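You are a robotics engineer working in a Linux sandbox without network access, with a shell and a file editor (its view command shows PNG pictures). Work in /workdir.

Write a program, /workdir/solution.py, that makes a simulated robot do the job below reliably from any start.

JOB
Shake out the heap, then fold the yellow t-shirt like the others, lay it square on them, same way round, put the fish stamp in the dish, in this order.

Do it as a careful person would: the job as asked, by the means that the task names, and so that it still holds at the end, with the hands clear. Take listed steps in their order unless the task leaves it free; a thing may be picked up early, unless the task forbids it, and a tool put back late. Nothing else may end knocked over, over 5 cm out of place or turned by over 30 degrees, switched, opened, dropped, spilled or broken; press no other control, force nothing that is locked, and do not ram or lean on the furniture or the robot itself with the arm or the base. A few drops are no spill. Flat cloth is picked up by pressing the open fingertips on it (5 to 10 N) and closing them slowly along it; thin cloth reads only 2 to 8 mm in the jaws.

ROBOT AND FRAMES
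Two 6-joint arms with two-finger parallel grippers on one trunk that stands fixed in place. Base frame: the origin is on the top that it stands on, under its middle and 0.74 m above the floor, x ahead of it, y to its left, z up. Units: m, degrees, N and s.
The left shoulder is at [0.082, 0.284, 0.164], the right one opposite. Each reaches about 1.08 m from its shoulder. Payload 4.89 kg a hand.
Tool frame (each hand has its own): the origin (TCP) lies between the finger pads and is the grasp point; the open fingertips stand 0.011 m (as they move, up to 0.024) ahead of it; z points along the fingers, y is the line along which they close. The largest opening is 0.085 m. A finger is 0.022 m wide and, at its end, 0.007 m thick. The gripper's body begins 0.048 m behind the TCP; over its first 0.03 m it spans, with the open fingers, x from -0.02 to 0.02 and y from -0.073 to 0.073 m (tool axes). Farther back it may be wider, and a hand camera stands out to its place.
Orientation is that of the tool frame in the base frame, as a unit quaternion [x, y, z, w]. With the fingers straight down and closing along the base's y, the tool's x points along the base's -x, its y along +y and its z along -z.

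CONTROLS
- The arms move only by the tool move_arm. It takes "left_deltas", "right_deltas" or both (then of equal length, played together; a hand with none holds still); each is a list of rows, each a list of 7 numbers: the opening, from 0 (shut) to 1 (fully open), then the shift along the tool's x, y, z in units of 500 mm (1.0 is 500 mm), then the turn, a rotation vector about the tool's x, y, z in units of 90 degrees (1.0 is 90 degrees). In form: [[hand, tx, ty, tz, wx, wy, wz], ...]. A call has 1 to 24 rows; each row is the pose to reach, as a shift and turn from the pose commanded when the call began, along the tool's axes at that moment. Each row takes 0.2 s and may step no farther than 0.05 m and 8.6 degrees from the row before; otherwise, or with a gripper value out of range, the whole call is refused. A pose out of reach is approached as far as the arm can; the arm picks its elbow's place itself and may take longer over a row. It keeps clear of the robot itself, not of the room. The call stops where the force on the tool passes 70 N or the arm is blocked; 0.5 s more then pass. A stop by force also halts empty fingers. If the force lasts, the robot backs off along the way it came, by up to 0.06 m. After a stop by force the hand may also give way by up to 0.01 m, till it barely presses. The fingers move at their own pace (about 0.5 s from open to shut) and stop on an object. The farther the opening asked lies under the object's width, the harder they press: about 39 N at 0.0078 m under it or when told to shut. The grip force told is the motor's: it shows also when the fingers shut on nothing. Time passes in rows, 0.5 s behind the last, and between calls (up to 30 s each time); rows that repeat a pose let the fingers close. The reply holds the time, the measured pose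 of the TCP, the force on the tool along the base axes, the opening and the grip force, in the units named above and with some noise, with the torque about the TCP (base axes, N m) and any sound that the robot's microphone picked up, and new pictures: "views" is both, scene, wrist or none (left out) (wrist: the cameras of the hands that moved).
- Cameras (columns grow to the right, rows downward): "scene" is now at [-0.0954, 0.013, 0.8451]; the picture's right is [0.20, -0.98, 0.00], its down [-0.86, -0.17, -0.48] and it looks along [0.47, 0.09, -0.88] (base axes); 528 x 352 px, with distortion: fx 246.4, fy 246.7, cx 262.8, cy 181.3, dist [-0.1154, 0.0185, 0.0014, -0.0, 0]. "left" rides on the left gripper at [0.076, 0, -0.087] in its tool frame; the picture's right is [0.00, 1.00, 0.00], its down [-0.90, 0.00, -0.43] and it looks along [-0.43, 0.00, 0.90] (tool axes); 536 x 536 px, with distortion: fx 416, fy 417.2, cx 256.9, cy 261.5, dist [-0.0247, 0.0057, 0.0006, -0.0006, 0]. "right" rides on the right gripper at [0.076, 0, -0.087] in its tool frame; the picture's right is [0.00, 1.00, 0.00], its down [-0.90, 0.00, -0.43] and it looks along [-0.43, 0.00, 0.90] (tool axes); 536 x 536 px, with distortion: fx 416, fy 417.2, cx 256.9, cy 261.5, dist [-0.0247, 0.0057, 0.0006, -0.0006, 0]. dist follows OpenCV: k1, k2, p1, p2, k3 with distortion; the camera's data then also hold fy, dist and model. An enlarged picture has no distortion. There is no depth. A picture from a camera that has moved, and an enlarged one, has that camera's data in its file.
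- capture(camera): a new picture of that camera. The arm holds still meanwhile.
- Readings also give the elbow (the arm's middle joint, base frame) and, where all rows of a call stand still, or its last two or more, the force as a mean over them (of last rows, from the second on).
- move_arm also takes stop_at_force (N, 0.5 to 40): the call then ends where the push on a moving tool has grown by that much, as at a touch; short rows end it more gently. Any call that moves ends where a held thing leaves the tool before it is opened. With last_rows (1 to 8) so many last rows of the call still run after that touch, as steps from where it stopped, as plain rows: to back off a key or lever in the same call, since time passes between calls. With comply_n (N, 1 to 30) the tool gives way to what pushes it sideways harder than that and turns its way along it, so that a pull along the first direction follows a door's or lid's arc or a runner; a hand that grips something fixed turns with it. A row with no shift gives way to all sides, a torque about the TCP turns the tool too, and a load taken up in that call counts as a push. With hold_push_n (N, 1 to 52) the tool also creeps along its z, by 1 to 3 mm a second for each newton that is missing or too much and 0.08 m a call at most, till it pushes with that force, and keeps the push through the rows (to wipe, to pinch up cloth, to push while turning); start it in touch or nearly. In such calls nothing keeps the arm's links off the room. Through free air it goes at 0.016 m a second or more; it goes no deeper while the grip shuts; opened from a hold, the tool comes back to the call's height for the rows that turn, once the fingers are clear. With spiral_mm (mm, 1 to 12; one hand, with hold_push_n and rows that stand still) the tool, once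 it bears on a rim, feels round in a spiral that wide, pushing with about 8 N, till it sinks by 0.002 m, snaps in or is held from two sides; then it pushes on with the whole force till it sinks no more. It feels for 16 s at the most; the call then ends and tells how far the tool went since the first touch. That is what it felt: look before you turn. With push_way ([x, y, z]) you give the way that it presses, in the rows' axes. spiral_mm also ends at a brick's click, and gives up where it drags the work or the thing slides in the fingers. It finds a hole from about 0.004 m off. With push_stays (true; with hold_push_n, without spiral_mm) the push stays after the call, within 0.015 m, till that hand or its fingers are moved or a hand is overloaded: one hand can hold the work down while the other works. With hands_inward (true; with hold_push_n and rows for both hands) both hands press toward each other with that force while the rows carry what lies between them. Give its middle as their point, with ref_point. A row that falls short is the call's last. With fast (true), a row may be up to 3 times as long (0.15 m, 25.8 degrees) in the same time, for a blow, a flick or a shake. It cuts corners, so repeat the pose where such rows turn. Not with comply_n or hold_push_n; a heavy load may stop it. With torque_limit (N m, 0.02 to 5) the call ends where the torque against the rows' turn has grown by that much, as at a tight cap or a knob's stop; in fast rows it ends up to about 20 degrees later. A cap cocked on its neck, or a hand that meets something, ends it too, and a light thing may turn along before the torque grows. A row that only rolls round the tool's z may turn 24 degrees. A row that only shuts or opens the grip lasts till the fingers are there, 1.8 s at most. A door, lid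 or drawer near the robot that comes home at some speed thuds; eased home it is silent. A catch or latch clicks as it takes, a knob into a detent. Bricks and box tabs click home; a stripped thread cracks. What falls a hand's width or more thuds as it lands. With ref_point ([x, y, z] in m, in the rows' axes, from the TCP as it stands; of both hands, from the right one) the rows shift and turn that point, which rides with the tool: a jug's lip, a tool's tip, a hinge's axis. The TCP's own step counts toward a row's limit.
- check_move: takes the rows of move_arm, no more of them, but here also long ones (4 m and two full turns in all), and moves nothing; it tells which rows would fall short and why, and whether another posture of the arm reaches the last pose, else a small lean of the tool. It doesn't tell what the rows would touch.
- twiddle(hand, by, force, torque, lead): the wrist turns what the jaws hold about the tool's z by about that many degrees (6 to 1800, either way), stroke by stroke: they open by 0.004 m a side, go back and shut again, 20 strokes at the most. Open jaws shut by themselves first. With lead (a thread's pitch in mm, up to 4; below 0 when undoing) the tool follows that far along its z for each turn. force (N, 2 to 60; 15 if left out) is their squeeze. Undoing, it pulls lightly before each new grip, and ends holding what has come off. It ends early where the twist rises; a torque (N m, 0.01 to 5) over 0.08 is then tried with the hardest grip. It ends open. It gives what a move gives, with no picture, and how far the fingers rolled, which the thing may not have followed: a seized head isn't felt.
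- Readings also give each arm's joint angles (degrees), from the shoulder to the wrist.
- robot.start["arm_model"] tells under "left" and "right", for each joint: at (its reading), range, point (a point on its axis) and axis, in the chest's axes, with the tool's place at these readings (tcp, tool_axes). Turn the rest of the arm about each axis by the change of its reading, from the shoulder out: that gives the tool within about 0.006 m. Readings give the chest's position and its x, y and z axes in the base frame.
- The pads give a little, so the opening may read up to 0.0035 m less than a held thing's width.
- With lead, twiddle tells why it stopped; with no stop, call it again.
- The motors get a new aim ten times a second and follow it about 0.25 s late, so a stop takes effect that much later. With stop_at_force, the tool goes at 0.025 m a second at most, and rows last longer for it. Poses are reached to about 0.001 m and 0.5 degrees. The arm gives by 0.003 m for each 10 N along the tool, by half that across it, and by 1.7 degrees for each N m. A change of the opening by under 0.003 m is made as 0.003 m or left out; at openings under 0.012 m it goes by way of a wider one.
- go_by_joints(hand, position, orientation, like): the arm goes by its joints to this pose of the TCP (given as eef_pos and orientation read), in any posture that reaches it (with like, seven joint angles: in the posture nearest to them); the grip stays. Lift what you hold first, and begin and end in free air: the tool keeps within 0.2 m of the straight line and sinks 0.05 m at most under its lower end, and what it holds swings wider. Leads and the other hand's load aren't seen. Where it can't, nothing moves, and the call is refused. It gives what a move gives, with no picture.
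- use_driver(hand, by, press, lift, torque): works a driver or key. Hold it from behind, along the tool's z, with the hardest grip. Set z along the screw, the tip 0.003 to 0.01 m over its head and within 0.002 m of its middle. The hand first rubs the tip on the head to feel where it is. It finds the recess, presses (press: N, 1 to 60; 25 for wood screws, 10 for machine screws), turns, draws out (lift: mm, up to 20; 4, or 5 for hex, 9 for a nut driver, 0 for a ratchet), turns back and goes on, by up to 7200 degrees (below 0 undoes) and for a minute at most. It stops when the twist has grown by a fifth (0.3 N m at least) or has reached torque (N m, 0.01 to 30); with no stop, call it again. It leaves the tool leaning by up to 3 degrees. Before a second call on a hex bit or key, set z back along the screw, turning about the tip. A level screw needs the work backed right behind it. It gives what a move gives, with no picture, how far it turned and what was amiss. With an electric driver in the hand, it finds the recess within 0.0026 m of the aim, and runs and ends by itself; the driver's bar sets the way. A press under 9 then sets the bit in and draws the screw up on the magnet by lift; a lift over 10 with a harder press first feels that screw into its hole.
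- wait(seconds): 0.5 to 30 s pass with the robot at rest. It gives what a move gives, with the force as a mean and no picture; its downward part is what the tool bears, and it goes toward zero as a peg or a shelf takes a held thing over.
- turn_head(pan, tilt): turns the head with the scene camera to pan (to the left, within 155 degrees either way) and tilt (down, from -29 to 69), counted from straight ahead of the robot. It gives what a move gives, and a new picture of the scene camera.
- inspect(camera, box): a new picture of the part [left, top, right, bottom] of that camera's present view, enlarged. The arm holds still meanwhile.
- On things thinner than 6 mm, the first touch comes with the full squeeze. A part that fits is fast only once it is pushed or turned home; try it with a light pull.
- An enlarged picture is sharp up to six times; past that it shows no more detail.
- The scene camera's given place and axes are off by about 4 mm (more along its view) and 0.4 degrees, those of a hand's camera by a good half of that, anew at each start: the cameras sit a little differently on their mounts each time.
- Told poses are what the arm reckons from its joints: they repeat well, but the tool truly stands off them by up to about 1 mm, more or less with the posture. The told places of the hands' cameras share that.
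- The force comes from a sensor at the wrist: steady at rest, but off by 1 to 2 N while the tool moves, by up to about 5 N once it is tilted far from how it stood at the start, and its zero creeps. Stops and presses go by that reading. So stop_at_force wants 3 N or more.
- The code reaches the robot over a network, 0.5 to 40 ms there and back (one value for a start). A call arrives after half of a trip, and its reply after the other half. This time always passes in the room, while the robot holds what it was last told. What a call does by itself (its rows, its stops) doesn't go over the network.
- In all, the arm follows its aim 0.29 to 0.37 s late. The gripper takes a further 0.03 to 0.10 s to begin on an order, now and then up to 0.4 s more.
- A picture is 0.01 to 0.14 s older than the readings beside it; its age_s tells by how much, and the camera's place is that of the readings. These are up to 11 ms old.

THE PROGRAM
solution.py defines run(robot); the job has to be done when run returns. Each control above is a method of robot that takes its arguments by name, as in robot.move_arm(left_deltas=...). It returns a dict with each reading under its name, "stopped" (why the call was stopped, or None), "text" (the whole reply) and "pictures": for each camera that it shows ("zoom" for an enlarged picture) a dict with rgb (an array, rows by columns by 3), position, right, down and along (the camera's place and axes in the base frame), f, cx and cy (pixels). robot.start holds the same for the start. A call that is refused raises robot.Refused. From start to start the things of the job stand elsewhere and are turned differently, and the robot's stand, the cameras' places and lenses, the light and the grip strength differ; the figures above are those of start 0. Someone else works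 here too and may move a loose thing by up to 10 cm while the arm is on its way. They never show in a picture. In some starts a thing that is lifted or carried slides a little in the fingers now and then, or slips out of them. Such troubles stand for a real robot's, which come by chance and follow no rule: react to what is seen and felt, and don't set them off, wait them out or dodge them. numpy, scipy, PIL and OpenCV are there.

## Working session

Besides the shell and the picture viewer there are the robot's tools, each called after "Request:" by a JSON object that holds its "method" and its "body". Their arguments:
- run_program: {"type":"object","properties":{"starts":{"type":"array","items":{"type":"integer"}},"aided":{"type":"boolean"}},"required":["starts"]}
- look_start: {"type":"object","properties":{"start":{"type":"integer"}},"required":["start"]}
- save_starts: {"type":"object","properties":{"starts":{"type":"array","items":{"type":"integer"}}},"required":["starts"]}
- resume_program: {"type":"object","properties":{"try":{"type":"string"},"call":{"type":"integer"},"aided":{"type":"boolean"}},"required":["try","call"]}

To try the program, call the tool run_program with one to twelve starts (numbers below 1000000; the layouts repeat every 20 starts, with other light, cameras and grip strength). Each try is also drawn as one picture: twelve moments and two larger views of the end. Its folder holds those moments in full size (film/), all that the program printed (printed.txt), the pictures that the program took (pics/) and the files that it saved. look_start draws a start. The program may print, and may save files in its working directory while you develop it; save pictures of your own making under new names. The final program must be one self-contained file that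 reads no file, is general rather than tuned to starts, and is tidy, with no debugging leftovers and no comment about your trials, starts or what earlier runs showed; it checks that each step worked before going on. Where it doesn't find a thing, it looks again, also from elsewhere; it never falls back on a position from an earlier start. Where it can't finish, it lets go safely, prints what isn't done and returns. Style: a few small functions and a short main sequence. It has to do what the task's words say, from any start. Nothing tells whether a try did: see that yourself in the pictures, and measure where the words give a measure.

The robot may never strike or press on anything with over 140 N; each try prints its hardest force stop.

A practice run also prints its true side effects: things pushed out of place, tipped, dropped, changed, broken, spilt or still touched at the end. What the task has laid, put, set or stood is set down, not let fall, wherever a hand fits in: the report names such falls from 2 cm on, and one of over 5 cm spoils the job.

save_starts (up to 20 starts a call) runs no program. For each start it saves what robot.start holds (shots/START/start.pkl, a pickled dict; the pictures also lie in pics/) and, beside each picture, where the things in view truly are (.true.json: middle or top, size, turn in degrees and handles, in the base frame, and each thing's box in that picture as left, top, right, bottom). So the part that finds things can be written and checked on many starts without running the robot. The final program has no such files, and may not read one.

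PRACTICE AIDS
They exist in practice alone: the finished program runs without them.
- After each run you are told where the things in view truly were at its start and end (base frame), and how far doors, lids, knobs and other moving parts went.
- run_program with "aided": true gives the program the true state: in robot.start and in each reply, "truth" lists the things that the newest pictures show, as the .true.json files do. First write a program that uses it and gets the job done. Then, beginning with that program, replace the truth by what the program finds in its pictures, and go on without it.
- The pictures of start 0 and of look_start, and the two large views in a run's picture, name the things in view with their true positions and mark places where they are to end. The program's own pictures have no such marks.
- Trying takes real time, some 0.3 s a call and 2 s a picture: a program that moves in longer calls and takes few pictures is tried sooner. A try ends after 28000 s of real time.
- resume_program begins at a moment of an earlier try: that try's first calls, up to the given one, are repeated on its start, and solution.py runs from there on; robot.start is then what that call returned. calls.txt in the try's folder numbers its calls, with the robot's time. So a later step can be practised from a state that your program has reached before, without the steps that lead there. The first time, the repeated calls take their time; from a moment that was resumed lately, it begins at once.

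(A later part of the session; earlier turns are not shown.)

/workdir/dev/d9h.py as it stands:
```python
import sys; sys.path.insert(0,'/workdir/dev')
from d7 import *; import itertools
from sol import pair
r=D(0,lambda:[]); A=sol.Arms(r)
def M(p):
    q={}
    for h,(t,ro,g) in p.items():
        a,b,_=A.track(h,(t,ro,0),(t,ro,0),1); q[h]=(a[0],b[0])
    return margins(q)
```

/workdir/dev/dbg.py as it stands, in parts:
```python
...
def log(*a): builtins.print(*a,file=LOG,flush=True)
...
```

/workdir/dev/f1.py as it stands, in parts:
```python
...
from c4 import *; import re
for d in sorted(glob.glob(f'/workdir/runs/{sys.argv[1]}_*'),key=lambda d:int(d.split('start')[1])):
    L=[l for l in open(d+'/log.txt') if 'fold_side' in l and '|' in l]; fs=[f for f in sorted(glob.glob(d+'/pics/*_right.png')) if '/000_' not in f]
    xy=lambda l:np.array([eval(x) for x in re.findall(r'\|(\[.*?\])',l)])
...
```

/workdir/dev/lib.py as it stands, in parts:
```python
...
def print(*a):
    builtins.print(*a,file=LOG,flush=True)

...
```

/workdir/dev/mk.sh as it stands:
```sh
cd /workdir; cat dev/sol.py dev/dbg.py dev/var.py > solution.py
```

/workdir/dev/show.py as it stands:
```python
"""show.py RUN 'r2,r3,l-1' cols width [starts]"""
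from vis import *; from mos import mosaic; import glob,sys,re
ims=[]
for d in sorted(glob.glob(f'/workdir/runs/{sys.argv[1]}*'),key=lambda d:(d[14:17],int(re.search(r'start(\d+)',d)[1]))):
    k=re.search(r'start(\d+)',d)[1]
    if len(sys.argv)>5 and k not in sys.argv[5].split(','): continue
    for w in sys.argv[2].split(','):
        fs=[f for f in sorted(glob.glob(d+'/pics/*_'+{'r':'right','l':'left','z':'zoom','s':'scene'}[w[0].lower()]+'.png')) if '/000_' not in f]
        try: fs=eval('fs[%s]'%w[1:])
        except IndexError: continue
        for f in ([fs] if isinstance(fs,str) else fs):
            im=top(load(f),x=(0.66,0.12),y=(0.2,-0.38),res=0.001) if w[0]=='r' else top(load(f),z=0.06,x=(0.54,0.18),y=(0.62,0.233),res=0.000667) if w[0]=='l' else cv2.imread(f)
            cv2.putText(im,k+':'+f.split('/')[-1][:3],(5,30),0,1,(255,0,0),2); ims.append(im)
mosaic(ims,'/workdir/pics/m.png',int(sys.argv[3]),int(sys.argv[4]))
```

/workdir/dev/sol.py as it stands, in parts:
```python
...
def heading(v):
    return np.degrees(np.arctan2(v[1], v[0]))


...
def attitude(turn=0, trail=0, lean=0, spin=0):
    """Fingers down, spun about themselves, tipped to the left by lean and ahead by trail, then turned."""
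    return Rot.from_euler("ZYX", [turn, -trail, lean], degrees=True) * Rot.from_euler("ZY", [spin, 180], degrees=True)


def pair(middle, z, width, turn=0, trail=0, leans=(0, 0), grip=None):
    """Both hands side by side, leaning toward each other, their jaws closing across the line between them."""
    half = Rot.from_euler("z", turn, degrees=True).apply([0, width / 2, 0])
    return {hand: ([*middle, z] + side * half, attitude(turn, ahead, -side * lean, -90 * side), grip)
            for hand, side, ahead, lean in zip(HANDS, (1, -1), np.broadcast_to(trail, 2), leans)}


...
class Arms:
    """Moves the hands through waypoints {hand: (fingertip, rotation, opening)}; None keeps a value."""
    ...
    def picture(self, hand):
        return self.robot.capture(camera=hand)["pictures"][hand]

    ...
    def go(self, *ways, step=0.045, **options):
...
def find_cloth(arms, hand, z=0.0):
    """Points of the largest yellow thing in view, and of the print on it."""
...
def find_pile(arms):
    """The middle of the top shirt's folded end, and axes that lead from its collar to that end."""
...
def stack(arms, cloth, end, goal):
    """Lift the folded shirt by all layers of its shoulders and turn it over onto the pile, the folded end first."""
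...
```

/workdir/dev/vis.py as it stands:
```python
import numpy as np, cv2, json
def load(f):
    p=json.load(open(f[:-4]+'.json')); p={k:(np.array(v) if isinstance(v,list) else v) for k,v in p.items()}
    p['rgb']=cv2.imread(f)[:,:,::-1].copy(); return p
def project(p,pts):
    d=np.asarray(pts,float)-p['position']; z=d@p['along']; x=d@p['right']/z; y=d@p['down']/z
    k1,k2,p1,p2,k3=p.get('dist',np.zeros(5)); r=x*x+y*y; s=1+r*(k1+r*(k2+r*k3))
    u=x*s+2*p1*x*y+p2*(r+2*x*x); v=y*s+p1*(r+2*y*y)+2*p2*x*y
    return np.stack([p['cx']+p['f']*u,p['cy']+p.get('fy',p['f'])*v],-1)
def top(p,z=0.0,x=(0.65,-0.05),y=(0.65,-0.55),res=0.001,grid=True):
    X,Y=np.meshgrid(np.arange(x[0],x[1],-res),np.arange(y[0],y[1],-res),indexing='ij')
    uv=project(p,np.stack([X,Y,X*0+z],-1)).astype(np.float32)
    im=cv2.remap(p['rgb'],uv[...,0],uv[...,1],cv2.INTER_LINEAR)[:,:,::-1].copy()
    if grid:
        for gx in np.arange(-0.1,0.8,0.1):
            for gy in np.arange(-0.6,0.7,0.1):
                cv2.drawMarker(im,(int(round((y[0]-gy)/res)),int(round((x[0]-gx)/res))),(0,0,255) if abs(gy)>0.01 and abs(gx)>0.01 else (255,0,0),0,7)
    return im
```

View /workdir/pics/m.png

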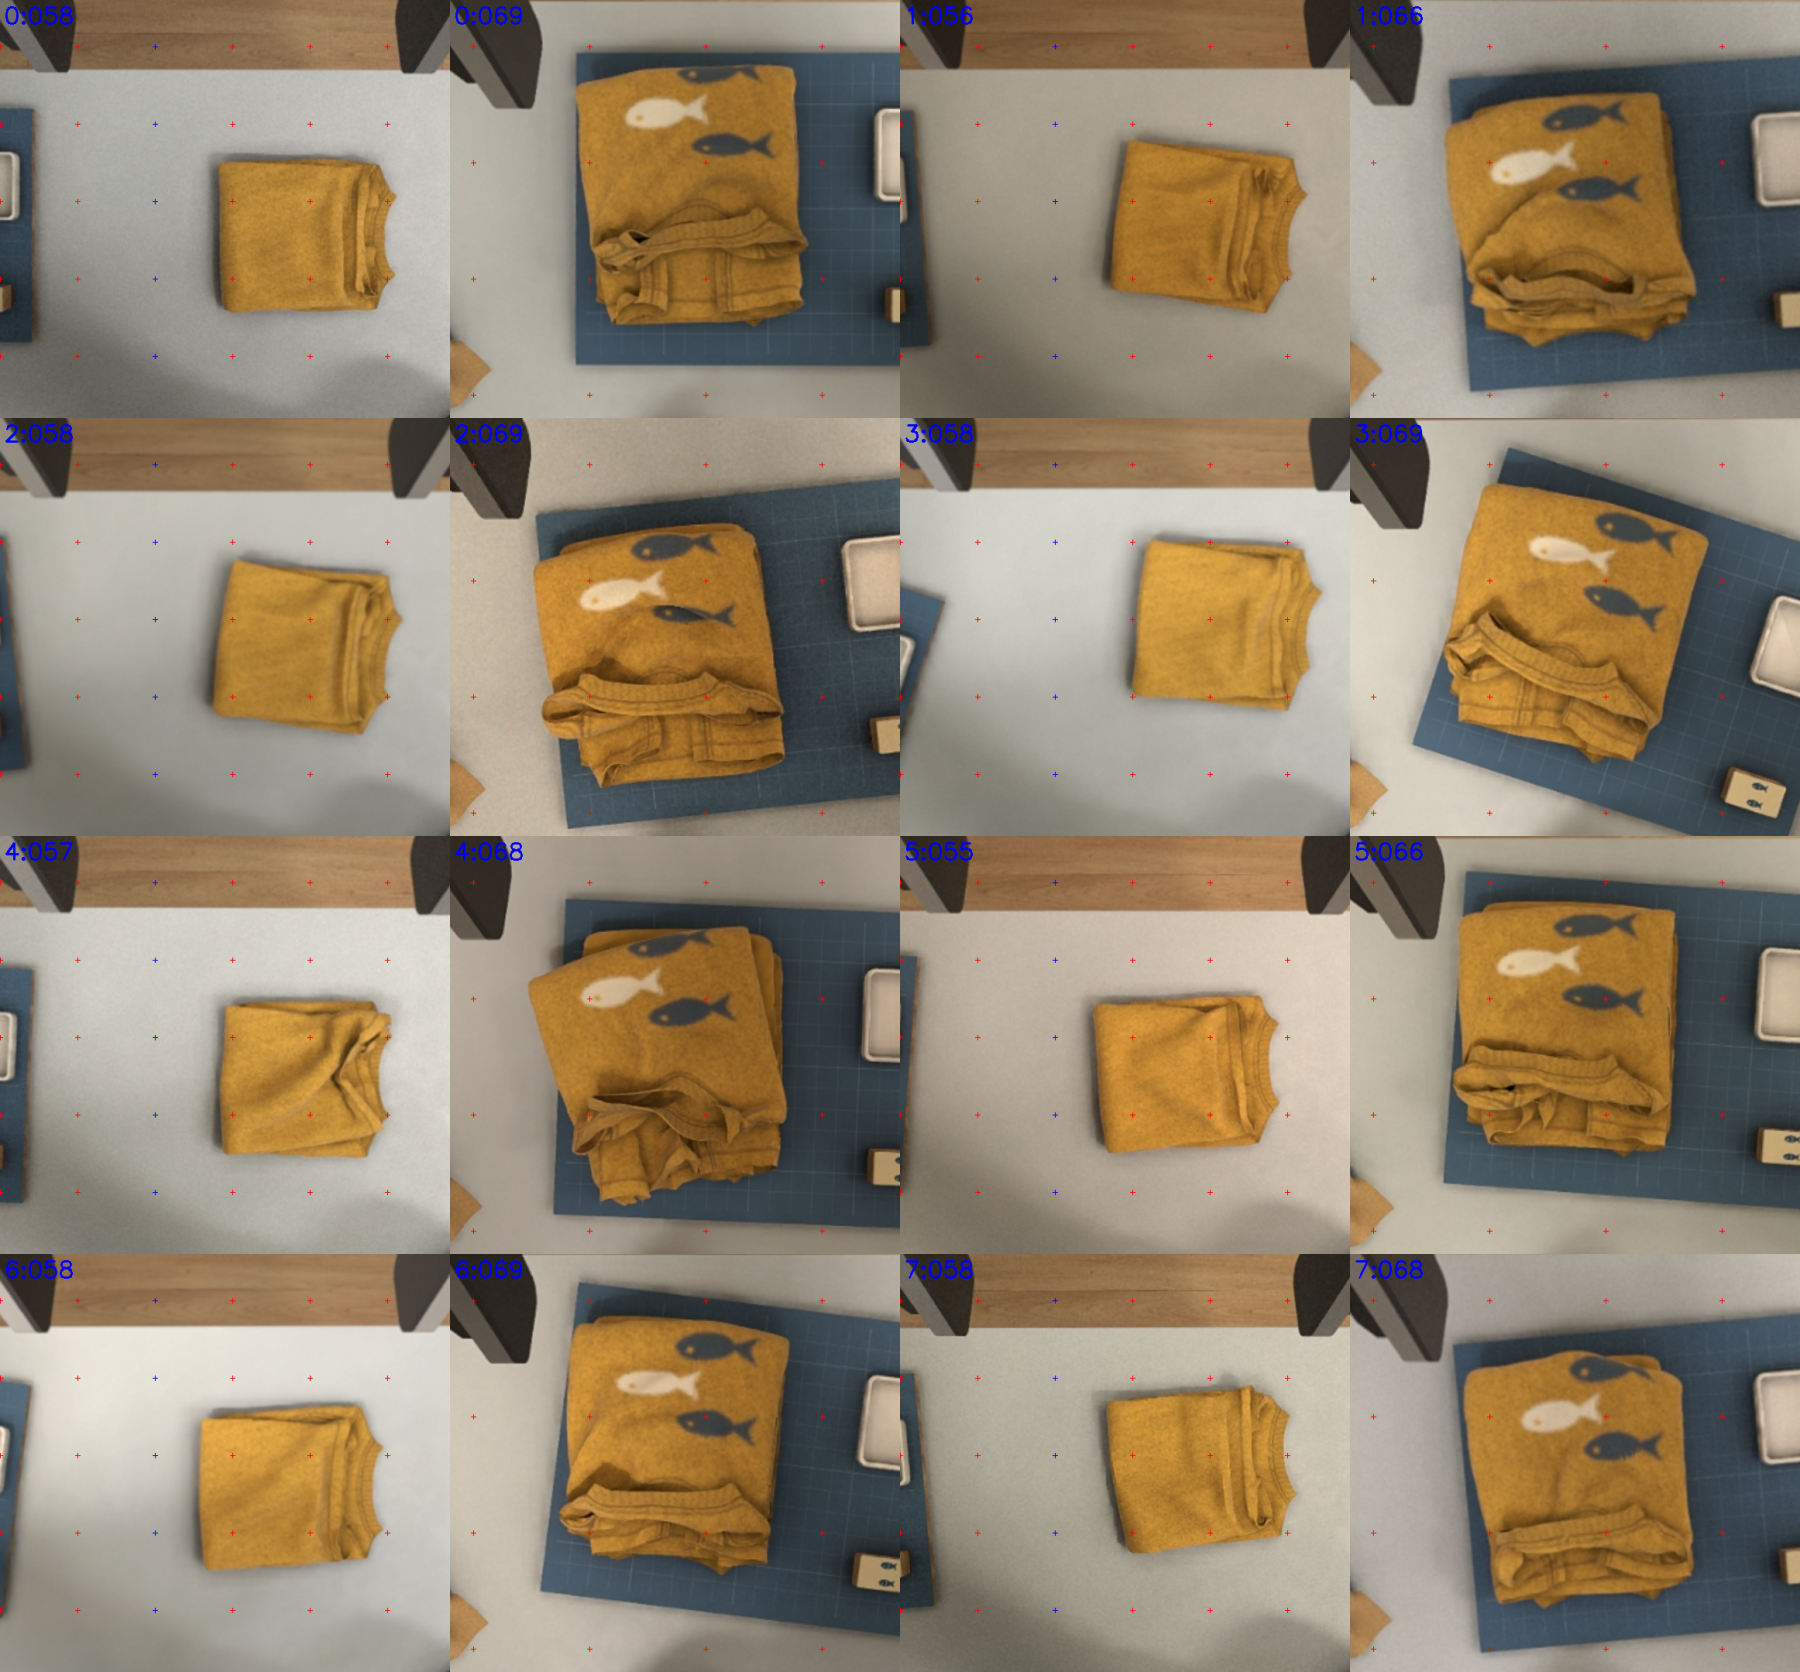

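View /workdir/start0/pics/000_scene.png

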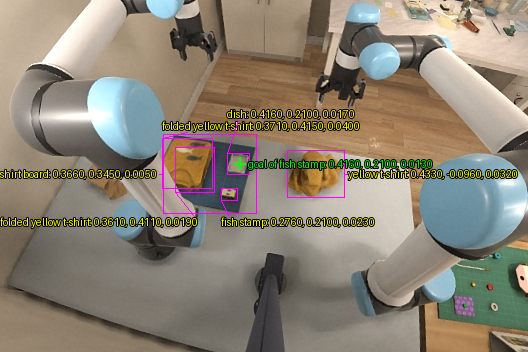

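```bash
cd /workdir; ls runs/014_start0/film; tail -8 runs/014_start0/log.txt | cut -c1-420; cat runs/014_start0/printed.txt; diff dev/sol.py dev/sol_tuck.py | grep -A28 'def tuck\|def stack' | head -70; python3 - <<'E'
import json
t=json.load(open('/workdir/shots/0/pics/000_scene.true.json'))
for x in (t if isinstance(t,list) else t['things']): print(x)
E
```

```text
00_0s.png
01_15s.png
02_32s.png
03_44s.png
04_50s.png
05_66s.png
06_85s.png
07_102s.png
08_116s.png
09_131s.png
10_154s.png
11_162s.png
42 find_pile/find_cloth/survey capture tNone r1456 TRUE [[0.335, -0.275, 0.005], [0.4, -0.278, 0.008], [0.399, -0.183, 0.018], [0.327, -0.169, 0.011]] [0.354, -0.292, 0.004] 0.27 0.037
43 stack/pinch  t141.7 r1464 |[0.4359, -0.2634, 0.0452] F[1.8, -0.3, -0.2] g70.0/0 |[0.2884, -0.2632, 0.0466] F[0.3, 0.3, -0.3] g67.1/0 TRUE [[0.335, -0.275, 0.005], [0.4, -0.278, 0.008], [0.399, -0.183, 0.018], [0.327, -0.169, 0.011]] [0.354, -0.292, 0.004] 0.27 0.037
44 stack/pinch  t148.6 r1565 |[0.4379, -0.2633, 0.0309] F[0.4, 2.4, 12.9] g7.9/15 |[0.2918, -0.2631, 0.0319] F[3.0, 0.9, 21.5] g7.9/17 TRUE [[0.324, -0.285, 0.022], [0.41, -0.287, 0.028], [0.4, -0.211, 0.018], [0.325, -0.195, 0.011]] [0.356, -0.288, 0.023] 0.22 0.048
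45 stack  t153.7 r1620 |[0.4981, 0.4835, 0.2657] F[-0.7, -0.1, 0.3] g7.2/12 |[0.4946, 0.3307, 0.2619] F[-0.7, 0.4, -1.0] g6.8/12 TRUE [[0.513, 0.373, 0.269], [0.522, 0.452, 0.263], [0.501, 0.457, 0.17], [0.512, 0.386, 0.163]] [0.52, 0.41, 0.258] 0.09 0.28
46 stack  t156.7 r1659 |[0.3486, 0.4831, 0.0957] F[2.7, -2.1, 1.6] g7.2/11 |[0.3471, 0.3306, 0.0928] F[-0.1, 1.3, 1.0] g6.8/12 TRUE [[0.365, 0.376, 0.085], [0.362, 0.452, 0.083], [0.394, 0.454, 0.068], [0.397, 0.386, 0.068]] [0.363, 0.411, 0.078] 0.2 0.108
47 stack/let_go  t158.6 r1680 |[0.3378, 0.4825, 0.1529] F[0.8, -0.9, -0.4] g30.1/0 |[0.3364, 0.3231, 0.1486] F[-0.3, 1.0, 0.4] g29.5/0 TRUE [[0.274, 0.383, 0.065], [0.282, 0.446, 0.08], [0.395, 0.453, 0.068], [0.398, 0.387, 0.068]] [0.349, 0.411, 0.078] 0.27 0.109
48 find_pile/find_cloth/survey  t162.1 r1691 |[0.3676, 0.3801, 0.4224] F[0.9, -0.5, -0.9] g85.1/0 |[0.4274, -0.0999, 0.493] F[0.3, 0.4, -0.2] g85.1/0 TRUE [[0.274, 0.383, 0.065], [0.282, 0.447, 0.08], [0.395, 0.453, 0.068], [0.398, 0.387, 0.068]] [0.349, 0.411, 0.078] 0.27 0.109
49 find_pile/find_cloth/survey capture tNone r1693 TRUE [[0.274, 0.383, 0.065], [0.282, 0.447, 0.08], [0.395, 0.453, 0.068], [0.398, 0.387, 0.068]] [0.349, 0.411, 0.078] 0.27 0.109
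> def tuck(arms, cloth, collar, frame, side):
>     """Lift the shirt along a fold line, so that its side and sleeve fall under, and set the fold down again."""
>     across = ((cloth - collar) @ frame.T)[:, ::-1]
>     hem = collar + [span(across, side * HALF_HEM)[1] - 0.016, side * HALF_HEM] @ frame
>     shoulder = collar + [span(across, side * HALF_TOP)[0] + 0.012, side * HALF_TOP] @ frame
> 
>     def inward(far, z):
>         return pair_at(hem - far * side * frame[1], shoulder - far * side * frame[1], z)
>     pinch(arms, inward(0, 0), 0.4)
>     arms.go(inward(0.06, 0.09), inward(0.15, 0.135), inward(0.15, 0.135))
>     arms.go(inward(0.045, 0.03), inward(0, 0.006), step=0.02)
302,328c291
<     let_go(arms, wipe)
< 
< 
< def fold_side(arms, cloth, side, half, edge):
<     """Fold hem corner and sleeve over: the far ones (side 1) or the near ones (side -1)."""
<     origin, frame, _ = shirt_frame(cloth, half)
<     frame[1] *= -side
<     local = (cloth[cloth[:, 0] < edge] - origin) @ frame.T
<     outer = span(local, local[:, 0].max() - 0.04)[1]
<     corner = [span(local[:, ::-1], outer - 0.015)[1] - 0.017, outer - SIDE_IN]
<     top = local[local[:, 0] < 0.18]
<     sleeve = top[np.argmax(top @ [-0.3, 1])] + [0.004, -SIDE_IN - 0.003]
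<     spots = np.array([corner, sleeve])
<     goals = np.c_[spots[:, 0], [0.19, 0.212] - spots[:, 1]]
<     leans = (5, 10 * side - 10)
<     fold_over(arms, pair_at(*(origin + spots @ frame), leans=leans),
<               pair_at(*(origin + goals @ frame), 0.006 + SIDE_TRAIL / 4000, trail=side * SIDE_TRAIL, leans=leans), SIDE_OPEN, -SIDE_WIPE * frame[1])
--
< def stack(arms, cloth, end, goal):
<     """Lift the folded shirt by all layers of its shoulders and turn it over onto the pile, the folded end first."""
<     origin, frame, local = shirt_frame(cloth)
<     across = span(local, 0.05) + [0.02, -0.02]
<     pinch(arms, pair_at(*(origin + [CARRY_IN, v] @ frame for v in across), trail=CARRY_TRAIL, leans=(25, -10)), CARRY_OPEN, least=0.006)
<     width, length = np.ptp(across), span(local[:, ::-1], 0)[1] - CARRY_IN - CARRY_OPEN * 0.0425
---
> def stack(arms, cloth, collar, frame, end, goal):
>     """Lift the strip by its middle, so that it hangs folded in half, and lay it on the pile, collar first."""
>     sides = span((cloth - collar) @ frame.T, 0.232) + [CROSS_IN, -CROSS_IN]
>     right, left = (collar + [0.232, v] @ frame for v in sides)
>     pinch(arms, pair_at(left, right, leans=(22, 33)), 0.55)
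>     width, turn = sides[1] - sides[0], heading(goal[0])
350,352c313,314
<         return pair(end - far * goal[0], z, width, heading(goal[0]), trail, (0, 22))
<     arms.go(arms.shifted((*frame[0] * 0.06, 0.12)), arms.shifted((*frame[0] * 0.16, 0.23)),
<             pair((0.45, 0.1), 0.3, width, -45, 0, (10, 15)), before(-0.025, length + 0.1, 25))
---
>         return pair(end - far * goal[0], z, width, turn, trail, LEANS)
>     arms.go(arms.shifted((0, 0, 0.3)), pair((0.45, 0.15), 0.32, width, -20, -20, (22, 33)), before(0.15, 0.31, -45), before(RUN, 0.29, -55))
354c316
<     arms.go(before(-0.02, length + 0.065, 25), before(length / 2, length / 2 + 0.06, 0), before(length, 0.074, -30), step=0.025)
---
>     arms.go(before(RUN, 0.26, -55), before(0.13, 0.16, -45), before(0.06, 0.09, -40), before(0.02, 0.062, -40), step=0.025)
356c318
<     let_go(arms, -WIPE * goal[0])
---
>     let_go(arms)
368c330
< def fold_shirt(arms, first=0):
---
> def fold_shirt(arms):
370,397c332,340
<     if first <= 0:
<         spread(arms, find_cloth(arms, "right")[0], edge, border)
<     if first <= 1:
{'name': 'yellow t-shirt', 'centre': [0.433, -0.096, 0.032], 'corners': [[0.531, -0.14, 0.002], [0.362, 0.004, 0.004], [0.332, -0.045, 0.004], [0.481, -0.213, 0.008]], 'top_z': 0.111, 'own_corners': [[0.354, -0.1, 0.001], [0.426, -0.091, 0.001], [0.482, -0.194, 0.001], [0.378, -0.019, 0.001]], 'lies_open': 0.21, 'neck': [0.517, -0.118, 0.005], 'box': [287, 150, 344, 197]}
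{'name': 'fish stamp', 'centre': [0.276, 0.21, 0.023], 'size': [0.05, 0.03, 0.027], 'yaw': 90.0, 'tilt': 0, 'foot_top_z': [0.009, 0.036], 'box': [221, 188, 237, 200]}
{'name': 'dish', 'top': [0.416, 0.21, 0.013], 'size': [0.062, 0.077], 'yaw': 90.0}
{'name': 'folded yellow t-shirt', 'centre': [0.371, 0.415, 0.04], 'size': [0.189, 0.229, 0.021], 'yaw': 91.0, 'tilt': 0, 'foot_top_z': [0.03, 0.051], 'box': [162, 138, 212, 188]}
{'name': 'folded yellow t-shirt', 'centre': [0.361, 0.411, 0.019], 'size': [0.189, 0.229, 0.021], 'yaw': 89.0, 'tilt': 0, 'foot_top_z': [0.007, 0.031], 'box': [175, 147, 214, 192]}
{'name': 'dish', 'centre': [0.416, 0.21, 0.017], 'size': [0.07, 0.085, 0.016], 'yaw': 90.0, 'tilt': 0, 'foot_top_z': [0.009, 0.025], 'box': [227, 153, 249, 174]}
{'name': 'shirt board', 'centre': [0.366, 0.345, 0.005], 'size': [0.37, 0.3, 0.009], 'yaw': 90.0, 'tilt': 0, 'foot_top_z': [0.0, 0.009], 'box': [163, 134, 256, 213]}
```

```bash
cd /workdir; cat > dev/var.py <<'E'
def side_look(arms, x=0.36):
    way={"right":([x,0.2,0.1],attitude(90,62),1),"left":([0.4,0.42,0.3],attitude(trail=-25,spin=-90),None)}
    arms.go(way,way); arms.picture("right")
def exp(robot):
    arms=Arms(robot)
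    cloth=find_cloth(arms,"right",0.015)[0]; end,goal=find_pile(arms)
    stack(arms,cloth,end,goal)
    def before(far, z, trail, width=0.13, grip=0):
        return pair(end - far * goal[0], z, width, heading(goal[0]), trail, (0, 22), grip)
    side_look(arms)
    for z in (0.092,0.083):
        arms.go(before(0.1,0.15,-25),before(0.1,z,-25))
        arms.go(before(0.17,z,-30),before(0.225,z-0.01,-35),step=0.02)
        arms.go(before(0.225,0.14,-35))
        find_pile(arms)
        side_look(arms)
def vary(v):
    P={"main":exp}
    P["CARRY_IN"],P["CARRY_OPEN"],P["WIPE"]=0.04,0.8,0
    return P
E
sh dev/mk.sh; cd dev; cat d7.py | head -70; python3 - <<'E'
from d9h import *
from sol import attitude
print(M({"right":(np.array([0.36,0.2,0.1]),attitude(90,62),1),"left":(np.array([0.4,0.42,0.3]),attitude(trail=-25,spin=-90),None)}))
for far,tr in ((0.1,-25),(0.17,-30),(0.225,-35)):
  print(M(pair((0.485-far,0.415),0.085,0.13,0,tr,(0,22))))
E
```

```text
"""dry run with drawn shapes: d7.py start way [quiet]"""
import sys; sys.path.insert(0,'/workdir/dev')
from dry import *; import json,glob,traceback,cv2,sol
def shape(poly,c,ang):
    P=np.array(poly)@sol.axes([np.cos(np.radians(ang)),np.sin(np.radians(ang))])+c; m=np.zeros(sol.GRID.shape[:2],np.uint8)
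    cv2.fillPoly(m,[np.int32(((P-sol.GRID[0,0])/sol.CELL)[:,::-1])],1); return sol.GRID[m>0]
SIDE=[(0,0.161),(0.245,0.161),(0.24,0.2),(0.32,0.231),(0.39,0.14),(0.43,0.053),(0.417,0)]; FOLD=[(0,0.093),(0.405,0.093),(0.43,0.053),(0.417,0)]
mir=lambda a,b:a+[(u,-v) for u,v in b[::-1]]
class D(Dry):
    def move_arm(s,**kw):
        for h in ('left','right'):
            if h+'_deltas' in kw:
                r=np.vstack([np.zeros(7),kw[h+'_deltas']]); m=3 if kw.get('fast') else 1; q=Rot.from_rotvec(r[:,4:]*90,degrees=True)
                assert np.linalg.norm(np.diff(r[:,1:4],axis=0),axis=1).max()*0.5<=0.05*m and np.degrees((q[:-1].inv()*q[1:]).magnitude()).max()<=8.6*m
                if 'stop_at_force' in kw: kw[h+'_deltas']=[list(r[-1]*0.67)]
        return Dry.move_arm(s,**kw)
def dry(k,face):
    T=json.load(open(f'/workdir/shots/{k}/pics/000_scene.true.json'))['things']; b=[t for t in T if t['name']=='shirt board'][0]; a=np.radians(b['yaw']-90)
    F=sol.axes([np.cos(a),np.sin(a)]); border=min((b['centre'][:2]+np.array([u,-0.185])@F)[1] for u in(-.15,.15)); hem=np.array([0.348,border-0.03])
    S=[shape([(0.125,0),(0,0.09),(-0.125,0),(0,-0.09)],(0.43,-0.105),-60),shape(mir(SIDE[:2],SIDE[:2]),(0.52,border-0.26),180),shape(mir(SIDE,SIDE),hem,-90),shape(mir(FOLD,SIDE),hem+[0.01,0],-90),shape(mir(FOLD,FOLD),hem,-90),
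       shape(mir([(0.21,0.093)]+FOLD[1:],[(0.21,0.093)]+FOLD[1:]),hem,-90)]
    sol.find_room=lambda a:(0.57,border); sol.find_cloth=lambda *a:(S.pop(0),[]); sol.print_faces_robot=lambda *a:face
    sol.find_pile=lambda a:(b['centre'][:2]+np.array([0.116,0.068])@F,F)
    sol.Arms.gap=lambda s,h:0.03; r=D(k,lambda:[]); sol.run(r); return r
if __name__=='__main__': dry(int(sys.argv[1]),int(sys.argv[2]))
{'wall': np.float64(0.16316023107048835), 'reach': np.float64(0.27788168308350114), 'sing': np.float64(0.07012259265237254), 'arms': np.float64(0.17764118252446223), 'own': np.float64(0.2435214541016095), 'mast': np.float64(0.14138433721303792), 'table': np.float64(0.06257866635673631), 'j6': np.float64(0.138604232372829)}
{'wall': np.float64(0.21921482003864606), 'reach': np.float64(0.11758240139881937), 'sing': np.float64(0.08404166204729778), 'arms': np.float64(0.0974377926206835), 'own': np.float64(0.2172378776894617), 'mast': np.float64(0.09545839016658983), 'table': np.float64(0.1370382196636094), 'j6': np.float64(0.12328385356349589)}
{'wall': np.float64(0.17823816495017333), 'reach': np.float64(0.1452522531928525), 'sing': np.float64(0.08029832486532656), 'arms': np.float64(0.09743779262068344), 'own': np.float64(0.17926819204724567), 'mast': np.float64(0.07601981419621598), 'table': np.float64(0.13361412562630193), 'j6': np.float64(0.11917926885470405)}
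{'wall': np.float64(0.15177247561025287), 'reach': np.float64(0.16436174685043925), 'sing': np.float64(0.07598758463961722), 'arms': np.float64(0.05329368431342504), 'own': np.float64(0.13578500258236087), 'mast': np.float64(0.06408172455905156), 'table': np.float64(0.1296297836435539), 'j6': np.float64(0.11639635251597275)}
```

```bash
cd /workdir; sed -i 's/\[x,0.2,0.1\],attitude(90,62),1/[x,0.22,0.125],attitude(90,52),1/; s/    arms.go(way,way); arms.picture("right")/    arms.go(arms.shifted((0,0,0.04)),way,way); arms.picture("right")/; s/arms.go(before(0.1,0.15,-25),before/arms.go(before(0.1,0.2,-25),before/' dev/var.py; sh dev/mk.sh
```

```text
(no output)
```

Request:
{"method": "resume_program", "body": {"try": "014_start0", "call": 40, "aided": true}}

```text
start 0: the program ran to its end; ended at 187 s after 23 calls; force stops 0; side effects: none; picture: runs/015_start0/film.png
truly, at the start (base frame, m): yellow t-shirt middle [0.433, -0.096, 0.032], its own corners (two of the hem, then the upper outer ends) [[0.354, -0.1, 0.001], [0.426, -0.091, 0.001], [0.482, -0.194, 0.001], [0.378, -0.019, 0.001]], the middle of its top edge [0.517, -0.118, 0.005], 21% lying open; fish stamp middle [0.276, 0.21, 0.023], turned 90.0 degrees; dish top [0.416, 0.21, 0.013], turned 90.0 degrees; folded yellow t-shirt middle [0.371, 0.415, 0.04], turned 91.0 degrees; folded yellow t-shirt middle [0.361, 0.411, 0.019], turned 89.0 degrees; dish middle [0.416, 0.21, 0.017], turned 90.0 degrees; shirt board middle [0.366, 0.345, 0.005], turned 90.0 degrees
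truly, at the end (base frame, m): yellow t-shirt middle [0.382, 0.409, 0.066], its own corners (two of the hem, then the upper outer ends) [[0.279, 0.386, 0.064], [0.282, 0.436, 0.068], [0.398, 0.451, 0.067], [0.397, 0.383, 0.073]], the middle of its top edge [0.297, 0.418, 0.072], 25% lying open; fish stamp middle [0.276, 0.21, 0.023], turned 90.0 degrees; dish top [0.416, 0.21, 0.013], turned 90.0 degrees; dish middle [0.416, 0.21, 0.017], turned 90.0 degrees; shirt board middle [0.366, 0.345, 0.005], turned 90.0 degrees; folded yellow t-shirt middle [0.371, 0.415, 0.04], turned 91.0 degrees; folded yellow t-shirt middle [0.361, 0.411, 0.019], turned 89.0 degrees
```

```bash
cd /workdir; ls runs/015_start0/pics | grep png | tr '\n' ' '; python3 dev/show.py 015 'R-3:,l-2:' 3 536; grep -v capture runs/015_start0/log.txt | sed 's/TRUE.*\]\] / /' | cut -c1-200 | tail -14
```

```text
059_right.png 060_left.png 069_right.png 075_left.png 078_right.png 084_left.png 086_right.png 5 exp/stack  t153.7 r765 |[0.4987, 0.4826, 0.2661] F[-0.7, -0.2, 0.3] g6.8/13 |[0.4953, 0.3314, 0.2632] F[-0.6, 0.5, -1.3] g7.2/35  [0.52, 0.406, 0.259] 0.08 0.279
6 exp/stack  t156.6 r799 |[0.3512, 0.4816, 0.0953] F[2.0, -1.6, 2.2] g6.8/13 |[0.349, 0.331, 0.0941] F[0.9, 1.4, 1.2] g7.2/35  [0.363, 0.408, 0.081] 0.19 0.113
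7 exp/stack/let_go  t158.1 r815 |[0.3596, 0.4811, 0.1518] F[1.1, -0.6, -0.5] g29.5/0 |[0.358, 0.3234, 0.1488] F[-0.2, 0.3, 0.5] g30.1/0  [0.315, 0.418, 0.085] 0.25 0.099
8 exp/side_look  t160.4 r826 |[0.4111, 0.4196, 0.3217] F[0.7, -0.4, -0.1] g29.5/0 |[0.3608, 0.2009, 0.14] F[-1.1, 0.9, -0.7] g85.1/0  [0.312, 0.418, 0.085] 0.25 0.102
10 exp  t162.9 r832 |[0.3908, 0.475, 0.1136] F[1.0, -0.9, -0.1] g0.0/31 |[0.3899, 0.3369, 0.1117] F[-0.3, 0.4, 0.5] g0.0/28  [0.312, 0.418, 0.085] 0.25 0.102
11 exp  t165.1 r848 |[0.2698, 0.4755, 0.1013] F[1.3, -1.0, -0.2] g0.0/31 |[0.2685, 0.3368, 0.0999] F[0.0, 0.6, 0.4] g0.0/28  [0.299, 0.418, 0.076] 0.25 0.093
12 exp  t166.2 r851 |[0.2694, 0.4756, 0.1591] F[1.0, -0.8, -0.7] g0.0/32 |[0.2684, 0.3369, 0.1576] F[-0.1, 0.9, 0.3] g0.0/28  [0.299, 0.418, 0.076] 0.25 0.093
13 exp/find_pile/find_cloth/survey  t169.7 r856 |[0.3678, 0.3799, 0.4223] F[0.6, -0.4, -0.6] g85.1/0 |[0.4263, -0.1006, 0.4931] F[0.2, 0.7, -0.2] g85.1/0  [0.299, 0.418, 0.076] 0.25 0.093
15 exp/side_look  t173.8 r861 |[0.4103, 0.4194, 0.322] F[0.9, -1.1, 0.5] g85.1/0 |[0.3607, 0.2013, 0.1401] F[-0.8, 0.6, -0.3] g85.1/0  [0.299, 0.418, 0.076] 0.25 0.093
17 exp  t176.4 r869 |[0.3919, 0.4755, 0.1045] F[0.8, -0.8, 0.1] g0.0/31 |[0.3903, 0.337, 0.1031] F[-0.1, 0.6, 0.1] g0.0/28  [0.299, 0.418, 0.076] 0.25 0.093
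18 exp  t178.5 r888 |[0.2705, 0.4758, 0.0922] F[1.1, -1.2, -0.2] g0.0/32 |[0.2683, 0.337, 0.0913] F[0.1, 0.7, 0.0] g0.0/28  [0.297, 0.418, 0.072] 0.25 0.091
19 exp  t179.6 r893 |[0.2701, 0.4756, 0.159] F[0.7, -1.3, -0.6] g0.0/32 |[0.268, 0.3368, 0.1576] F[0.2, 0.5, 0.1] g0.0/27  [0.297, 0.418, 0.072] 0.25 0.091
20 exp/find_pile/find_cloth/survey  t183.3 r898 |[0.3675, 0.3797, 0.4224] F[0.3, -0.1, -0.6] g84.8/0 |[0.4267, -0.1001, 0.4932] F[0.4, 0.7, 0.1] g85.1/0  [0.297, 0.418, 0.072] 0.25 0.091
22 exp/side_look  t187.4 r904 |[0.4108, 0.4196, 0.3216] F[1.0, -0.8, 0.4] g84.8/0 |[0.3602, 0.2006, 0.1396] F[-0.8, 0.7, -0.2] g85.1/0  [0.297, 0.418, 0.072] 0.25 0.091
```

View /workdir/pics/m.png

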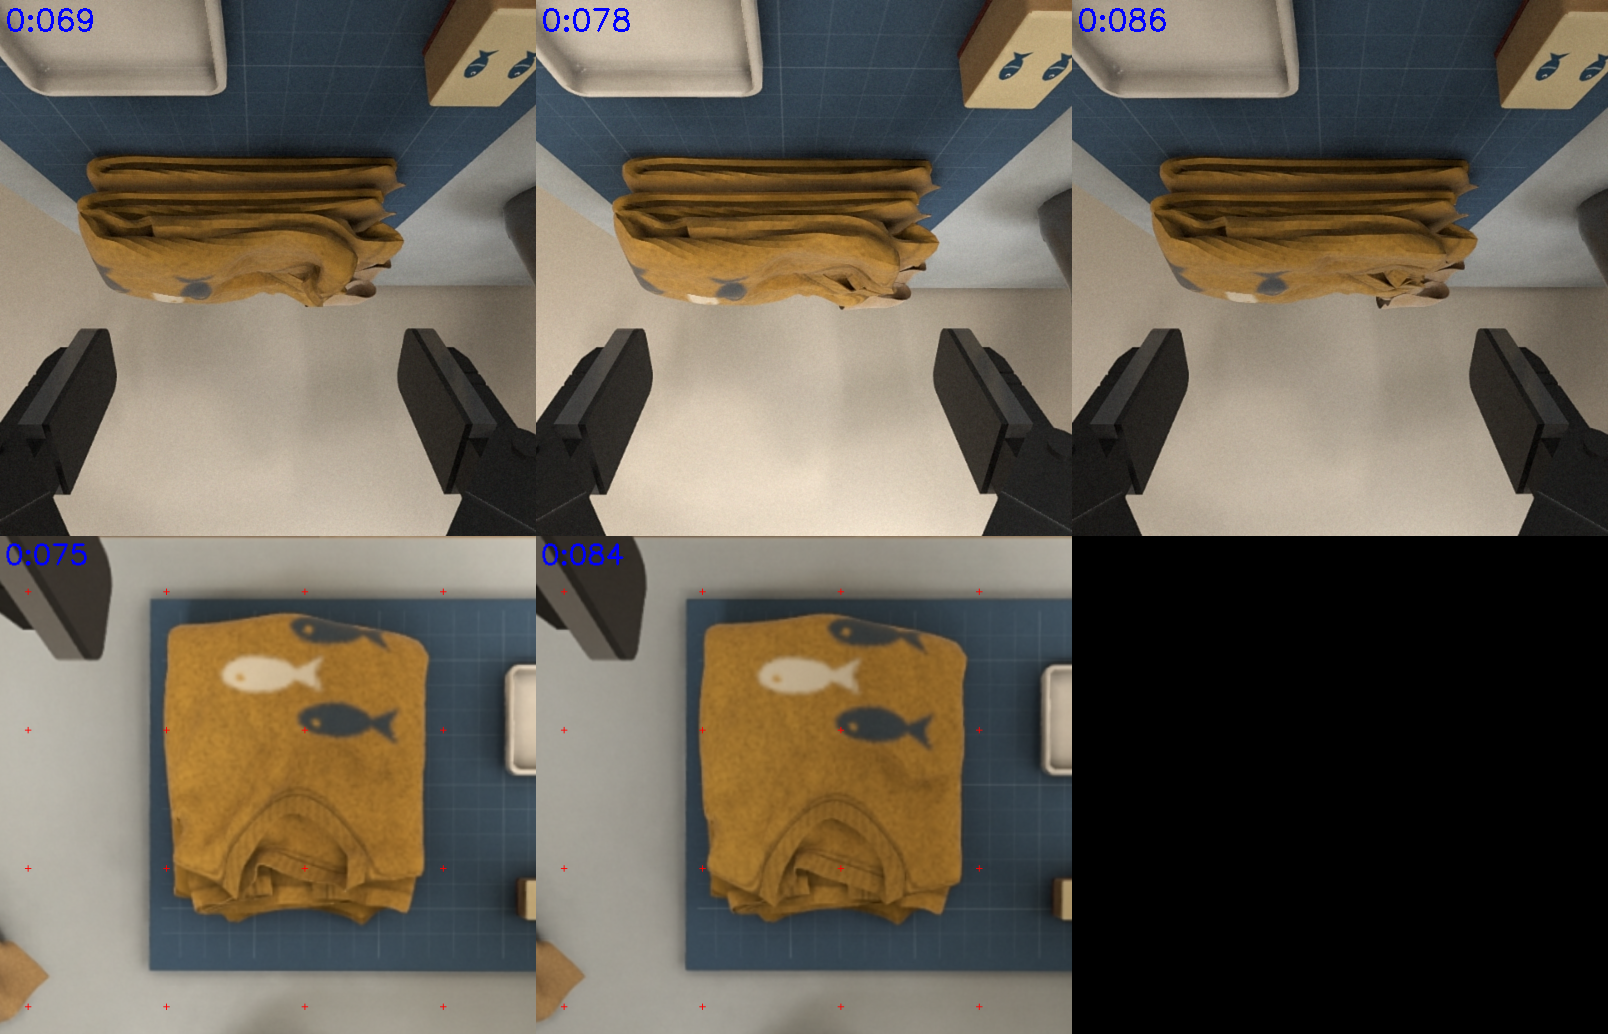

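```bash
cd /workdir; for d in runs/014_* runs/011_*; do echo -n "$d: "; grep 'capture' $d/log.txt | awk '{printf "%s ", $NF}'; echo; done; python3 dev/show.py 014 'r3:6' 6 320
```

```text
runs/014_start0: 0.111 0.111 0.111 0.029 0.034 0.031 0.045 0.037 0.037 0.109 
runs/014_start1: 0.111 0.111 0.111 0.032 0.034 0.034 0.033 0.041 0.041 0.111 
runs/014_start2: 0.111 0.111 0.111 0.034 0.022 0.039 0.041 0.038 0.038 0.113 
runs/014_start3: 0.111 0.111 0.111 0.033 0.023 0.026 0.029 0.035 0.035 0.11 
runs/014_start4: 0.111 0.111 0.111 0.035 0.029 0.03 0.033 0.066 0.066 0.119 
runs/014_start5: 0.111 0.111 0.111 0.03 0.035 0.039 0.04 0.041 0.041 0.099 
runs/014_start6: 0.111 0.111 0.111 0.036 0.031 0.031 0.035 0.042 0.042 0.112 
runs/014_start7: 0.111 0.111 0.111 0.032 0.023 0.034 0.036 0.041 0.041 0.106 
runs/011_start0: 0.111 0.111 0.111 0.036 0.033 0.037 0.044 0.04 0.04 0.099 
runs/011_start1: 0.111 0.111 0.111 
runs/011_start2: 0.111 0.111 0.111 0.032 0.026 0.026 0.028 0.04 0.04 0.116 
runs/011_start3: 0.111 0.111 0.111 0.033 0.023 0.037 0.038 0.04 0.04 0.1 
runs/011_start4: 0.111 0.111 0.111 0.034 0.032 0.039 0.046 0.039 0.039 0.096 
runs/011_start5: 0.111 0.111 0.111 0.03 0.032 0.035 0.037 0.041 0.041 0.093 
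runs/011_start6: 0.111 0.111 0.111 0.028 0.019 0.028 0.033 0.038 0.038 0.091 
runs/011_start7: 0.111 0.111 0.111 0.035 0.035 0.031 0.032 0.035 0.035 0.097 
```

View /workdir/pics/m.png

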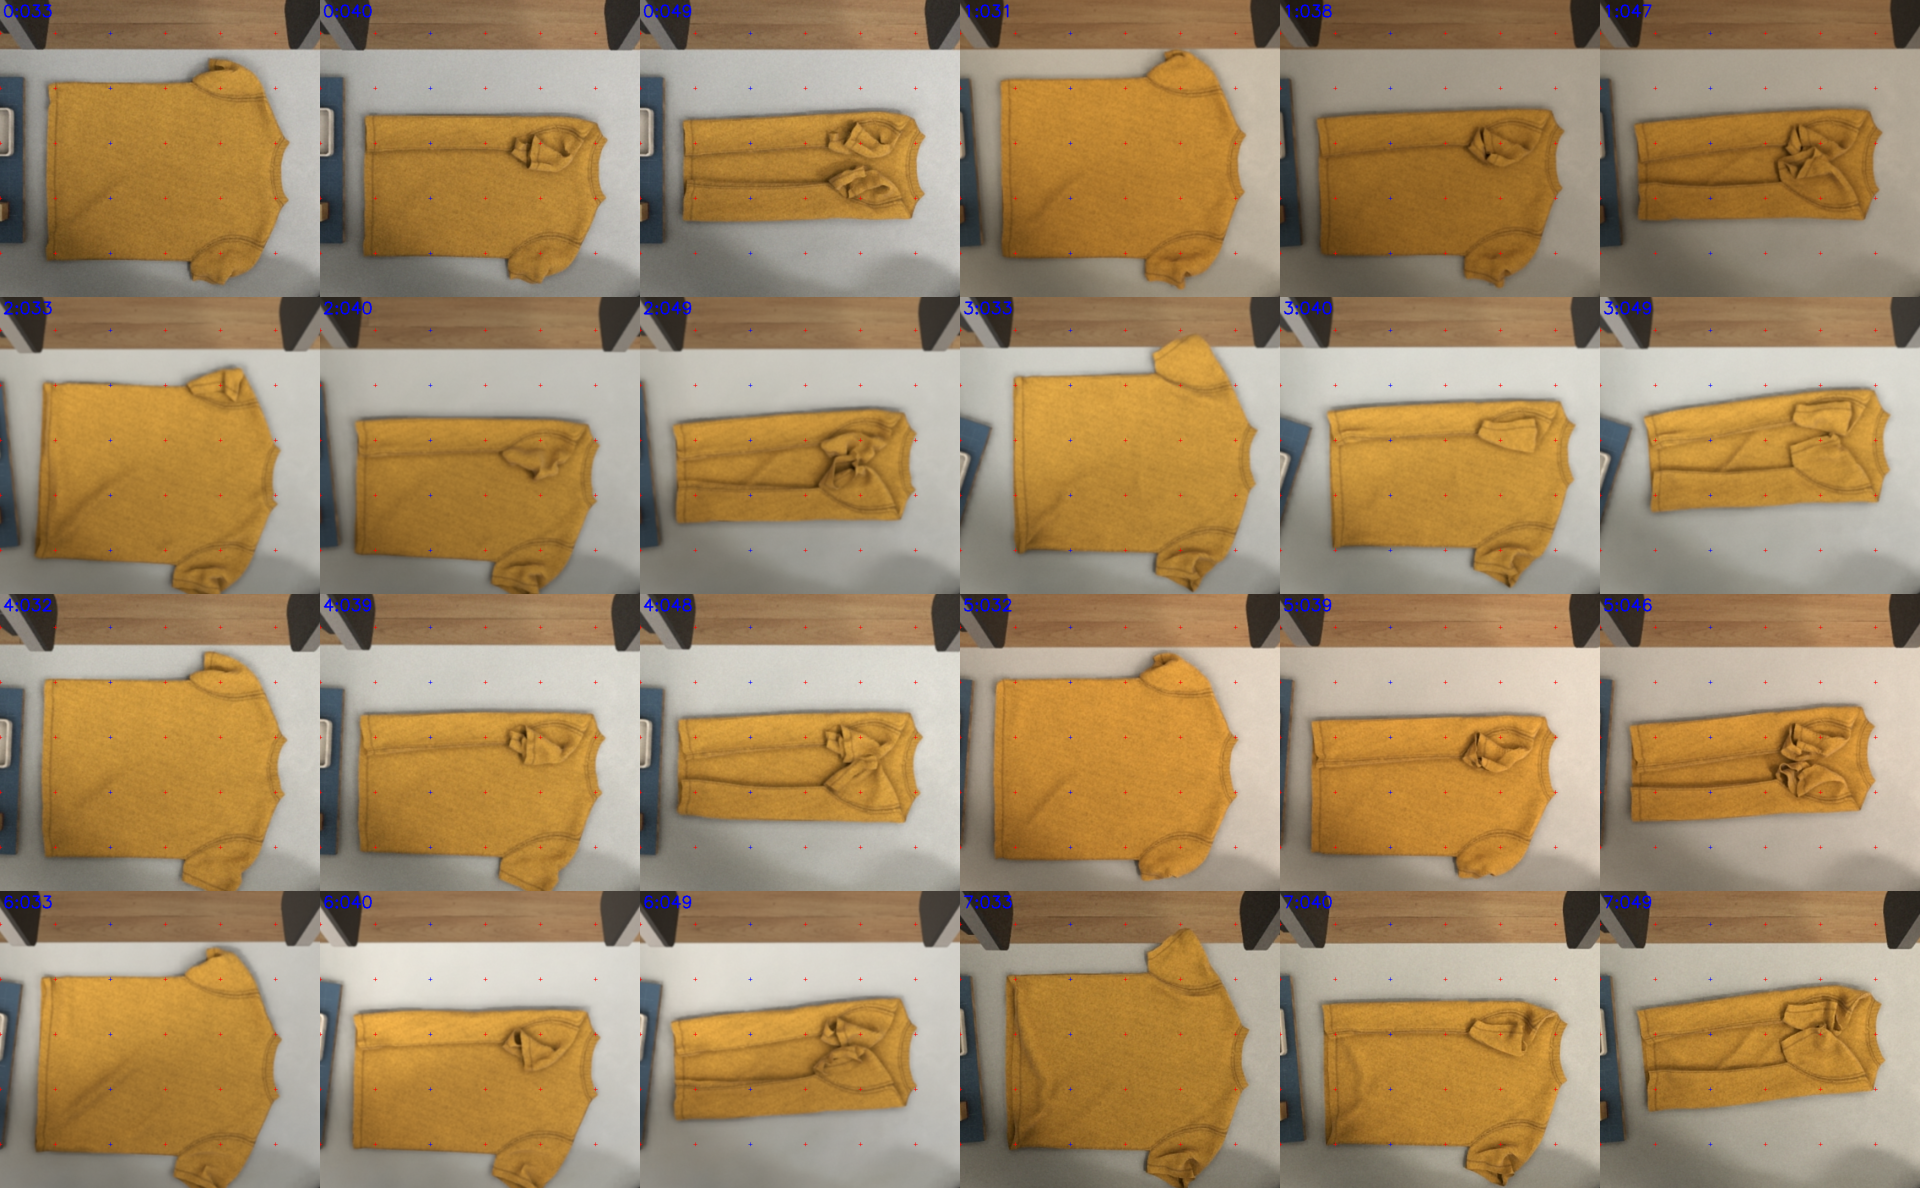

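```bash
cd /workdir; cat > dev/var.py <<'E'
def stereo(arms, hand, x, y):
    for dy in (-0.035,0.035):
        way={hand:([x+0.02,y+dy,0.27],attitude(trail=-20),1)}
        arms.go(way,way,way); arms.picture(hand)
def exp(robot):
    arms=Arms(robot)
    cloth=find_cloth(arms,"right",0.015)[0]; end,goal=find_pile(arms)
    stereo(arms,"right",0.38,-0.19)
    stack(arms,cloth,end,goal)
    def before(far, z, trail, width=0.13, grip=0):
        return pair(end - far * goal[0], z, width, heading(goal[0]), trail, (0, 22), grip)
    z=0.088
    arms.go(before(0.1,0.125,-25),before(0.1,z,-25),before(0.17,z,-30),before(0.225,z-0.012,-35),before(0.225,0.14,-35),step=0.02)
    find_pile(arms); stereo(arms,"left",0.4,0.41)
    for far in (0.02,0.07,0.12):
        arms.go(before(far,0.12,-10,0.1,0.4),before(far,0.064,-10,0.1,0.4),before(far,0.064,-10,0.1,0.4),before(far,0.064,-10,0.1,0.4),before(far,0.12,-10,0.1,0.4))
    find_pile(arms); stereo(arms,"left",0.4,0.41)
def vary(v):
    P={"main":exp}
    P["CARRY_IN"],P["CARRY_OPEN"],P["WIPE"]=0.05,0.95,0
    return P
E
sh dev/mk.sh; cat > dev/st.py <<'E'
"""height map from two pictures"""
from vis import *; import sys,glob
from scipy import ndimage as N
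def height(a,b,c,z0,z1,half=0.15):
    A,B=load(a),load(b); zs=np.arange(z0,z1,0.001); S=[]; kw=dict(x=(c[0]+half,c[0]-half),y=(c[1]+half,c[1]-half),res=0.001,grid=False); C=[]
    for z in zs:
        ims=[top(p,z,**kw) for p in (A,B)]; C.append(ims[0])
        g=[np.log(im.astype(np.float32).sum(2)+20) for im in ims]; g=[cv2.GaussianBlur(x,(0,0),0.7)-cv2.GaussianBlur(x,(0,0),3) for x in g]
        f=lambda x:cv2.GaussianBlur(x,(0,0),3)
        S.append(cv2.GaussianBlur(f(g[0]*g[1])/np.sqrt(f(g[0]**2)*f(g[1]**2)+1e-10),(0,0),3))
    k=N.median_filter(np.argmax(S,0),7); col=np.take_along_axis(np.array(C),k[None,...,None],0)[0]
    return zs[k],col
def draw(H,col,base):
    im=cv2.applyColorMap(np.uint8(np.clip((H-base)/0.05,0,1)*255),cv2.COLORMAP_TURBO)
    w=np.log((col[...,1]+4.)/(col[...,0]+4.))>0.45; im[~N.binary_fill_holes(w)]=0
    im=cv2.resize(im,None,fx=1.5,fy=1.5); 
    for i in range(30,300,30):
        for j in range(30,300,30): cv2.putText(im,'%d'%round((H[i,j]-base)*1e3),(int(j*1.5)-8,int(i*1.5)+4),0,0.4,(0,0,0),1)
    return np.vstack([cv2.resize(col,None,fx=1.5,fy=1.5),im])
if __name__=='__main__':
    d='/workdir/runs/'+sys.argv[1]; R=sorted(glob.glob(d+'/pics/*_right.png')); L=sorted(glob.glob(d+'/pics/*_left.png'))
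    out=[draw(*height(R[-2],R[-1],(0.36,-0.19),-0.004,0.06),0),draw(*height(L[-5],L[-4],(0.37,0.41),0.005,0.11),0.051),draw(*height(L[-2],L[-1],(0.37,0.41),0.005,0.11),0.051)]
    cv2.imwrite('/workdir/pics/m.png',np.hstack([o[:900] for o in out]))
E
```

```text
(no output)
```

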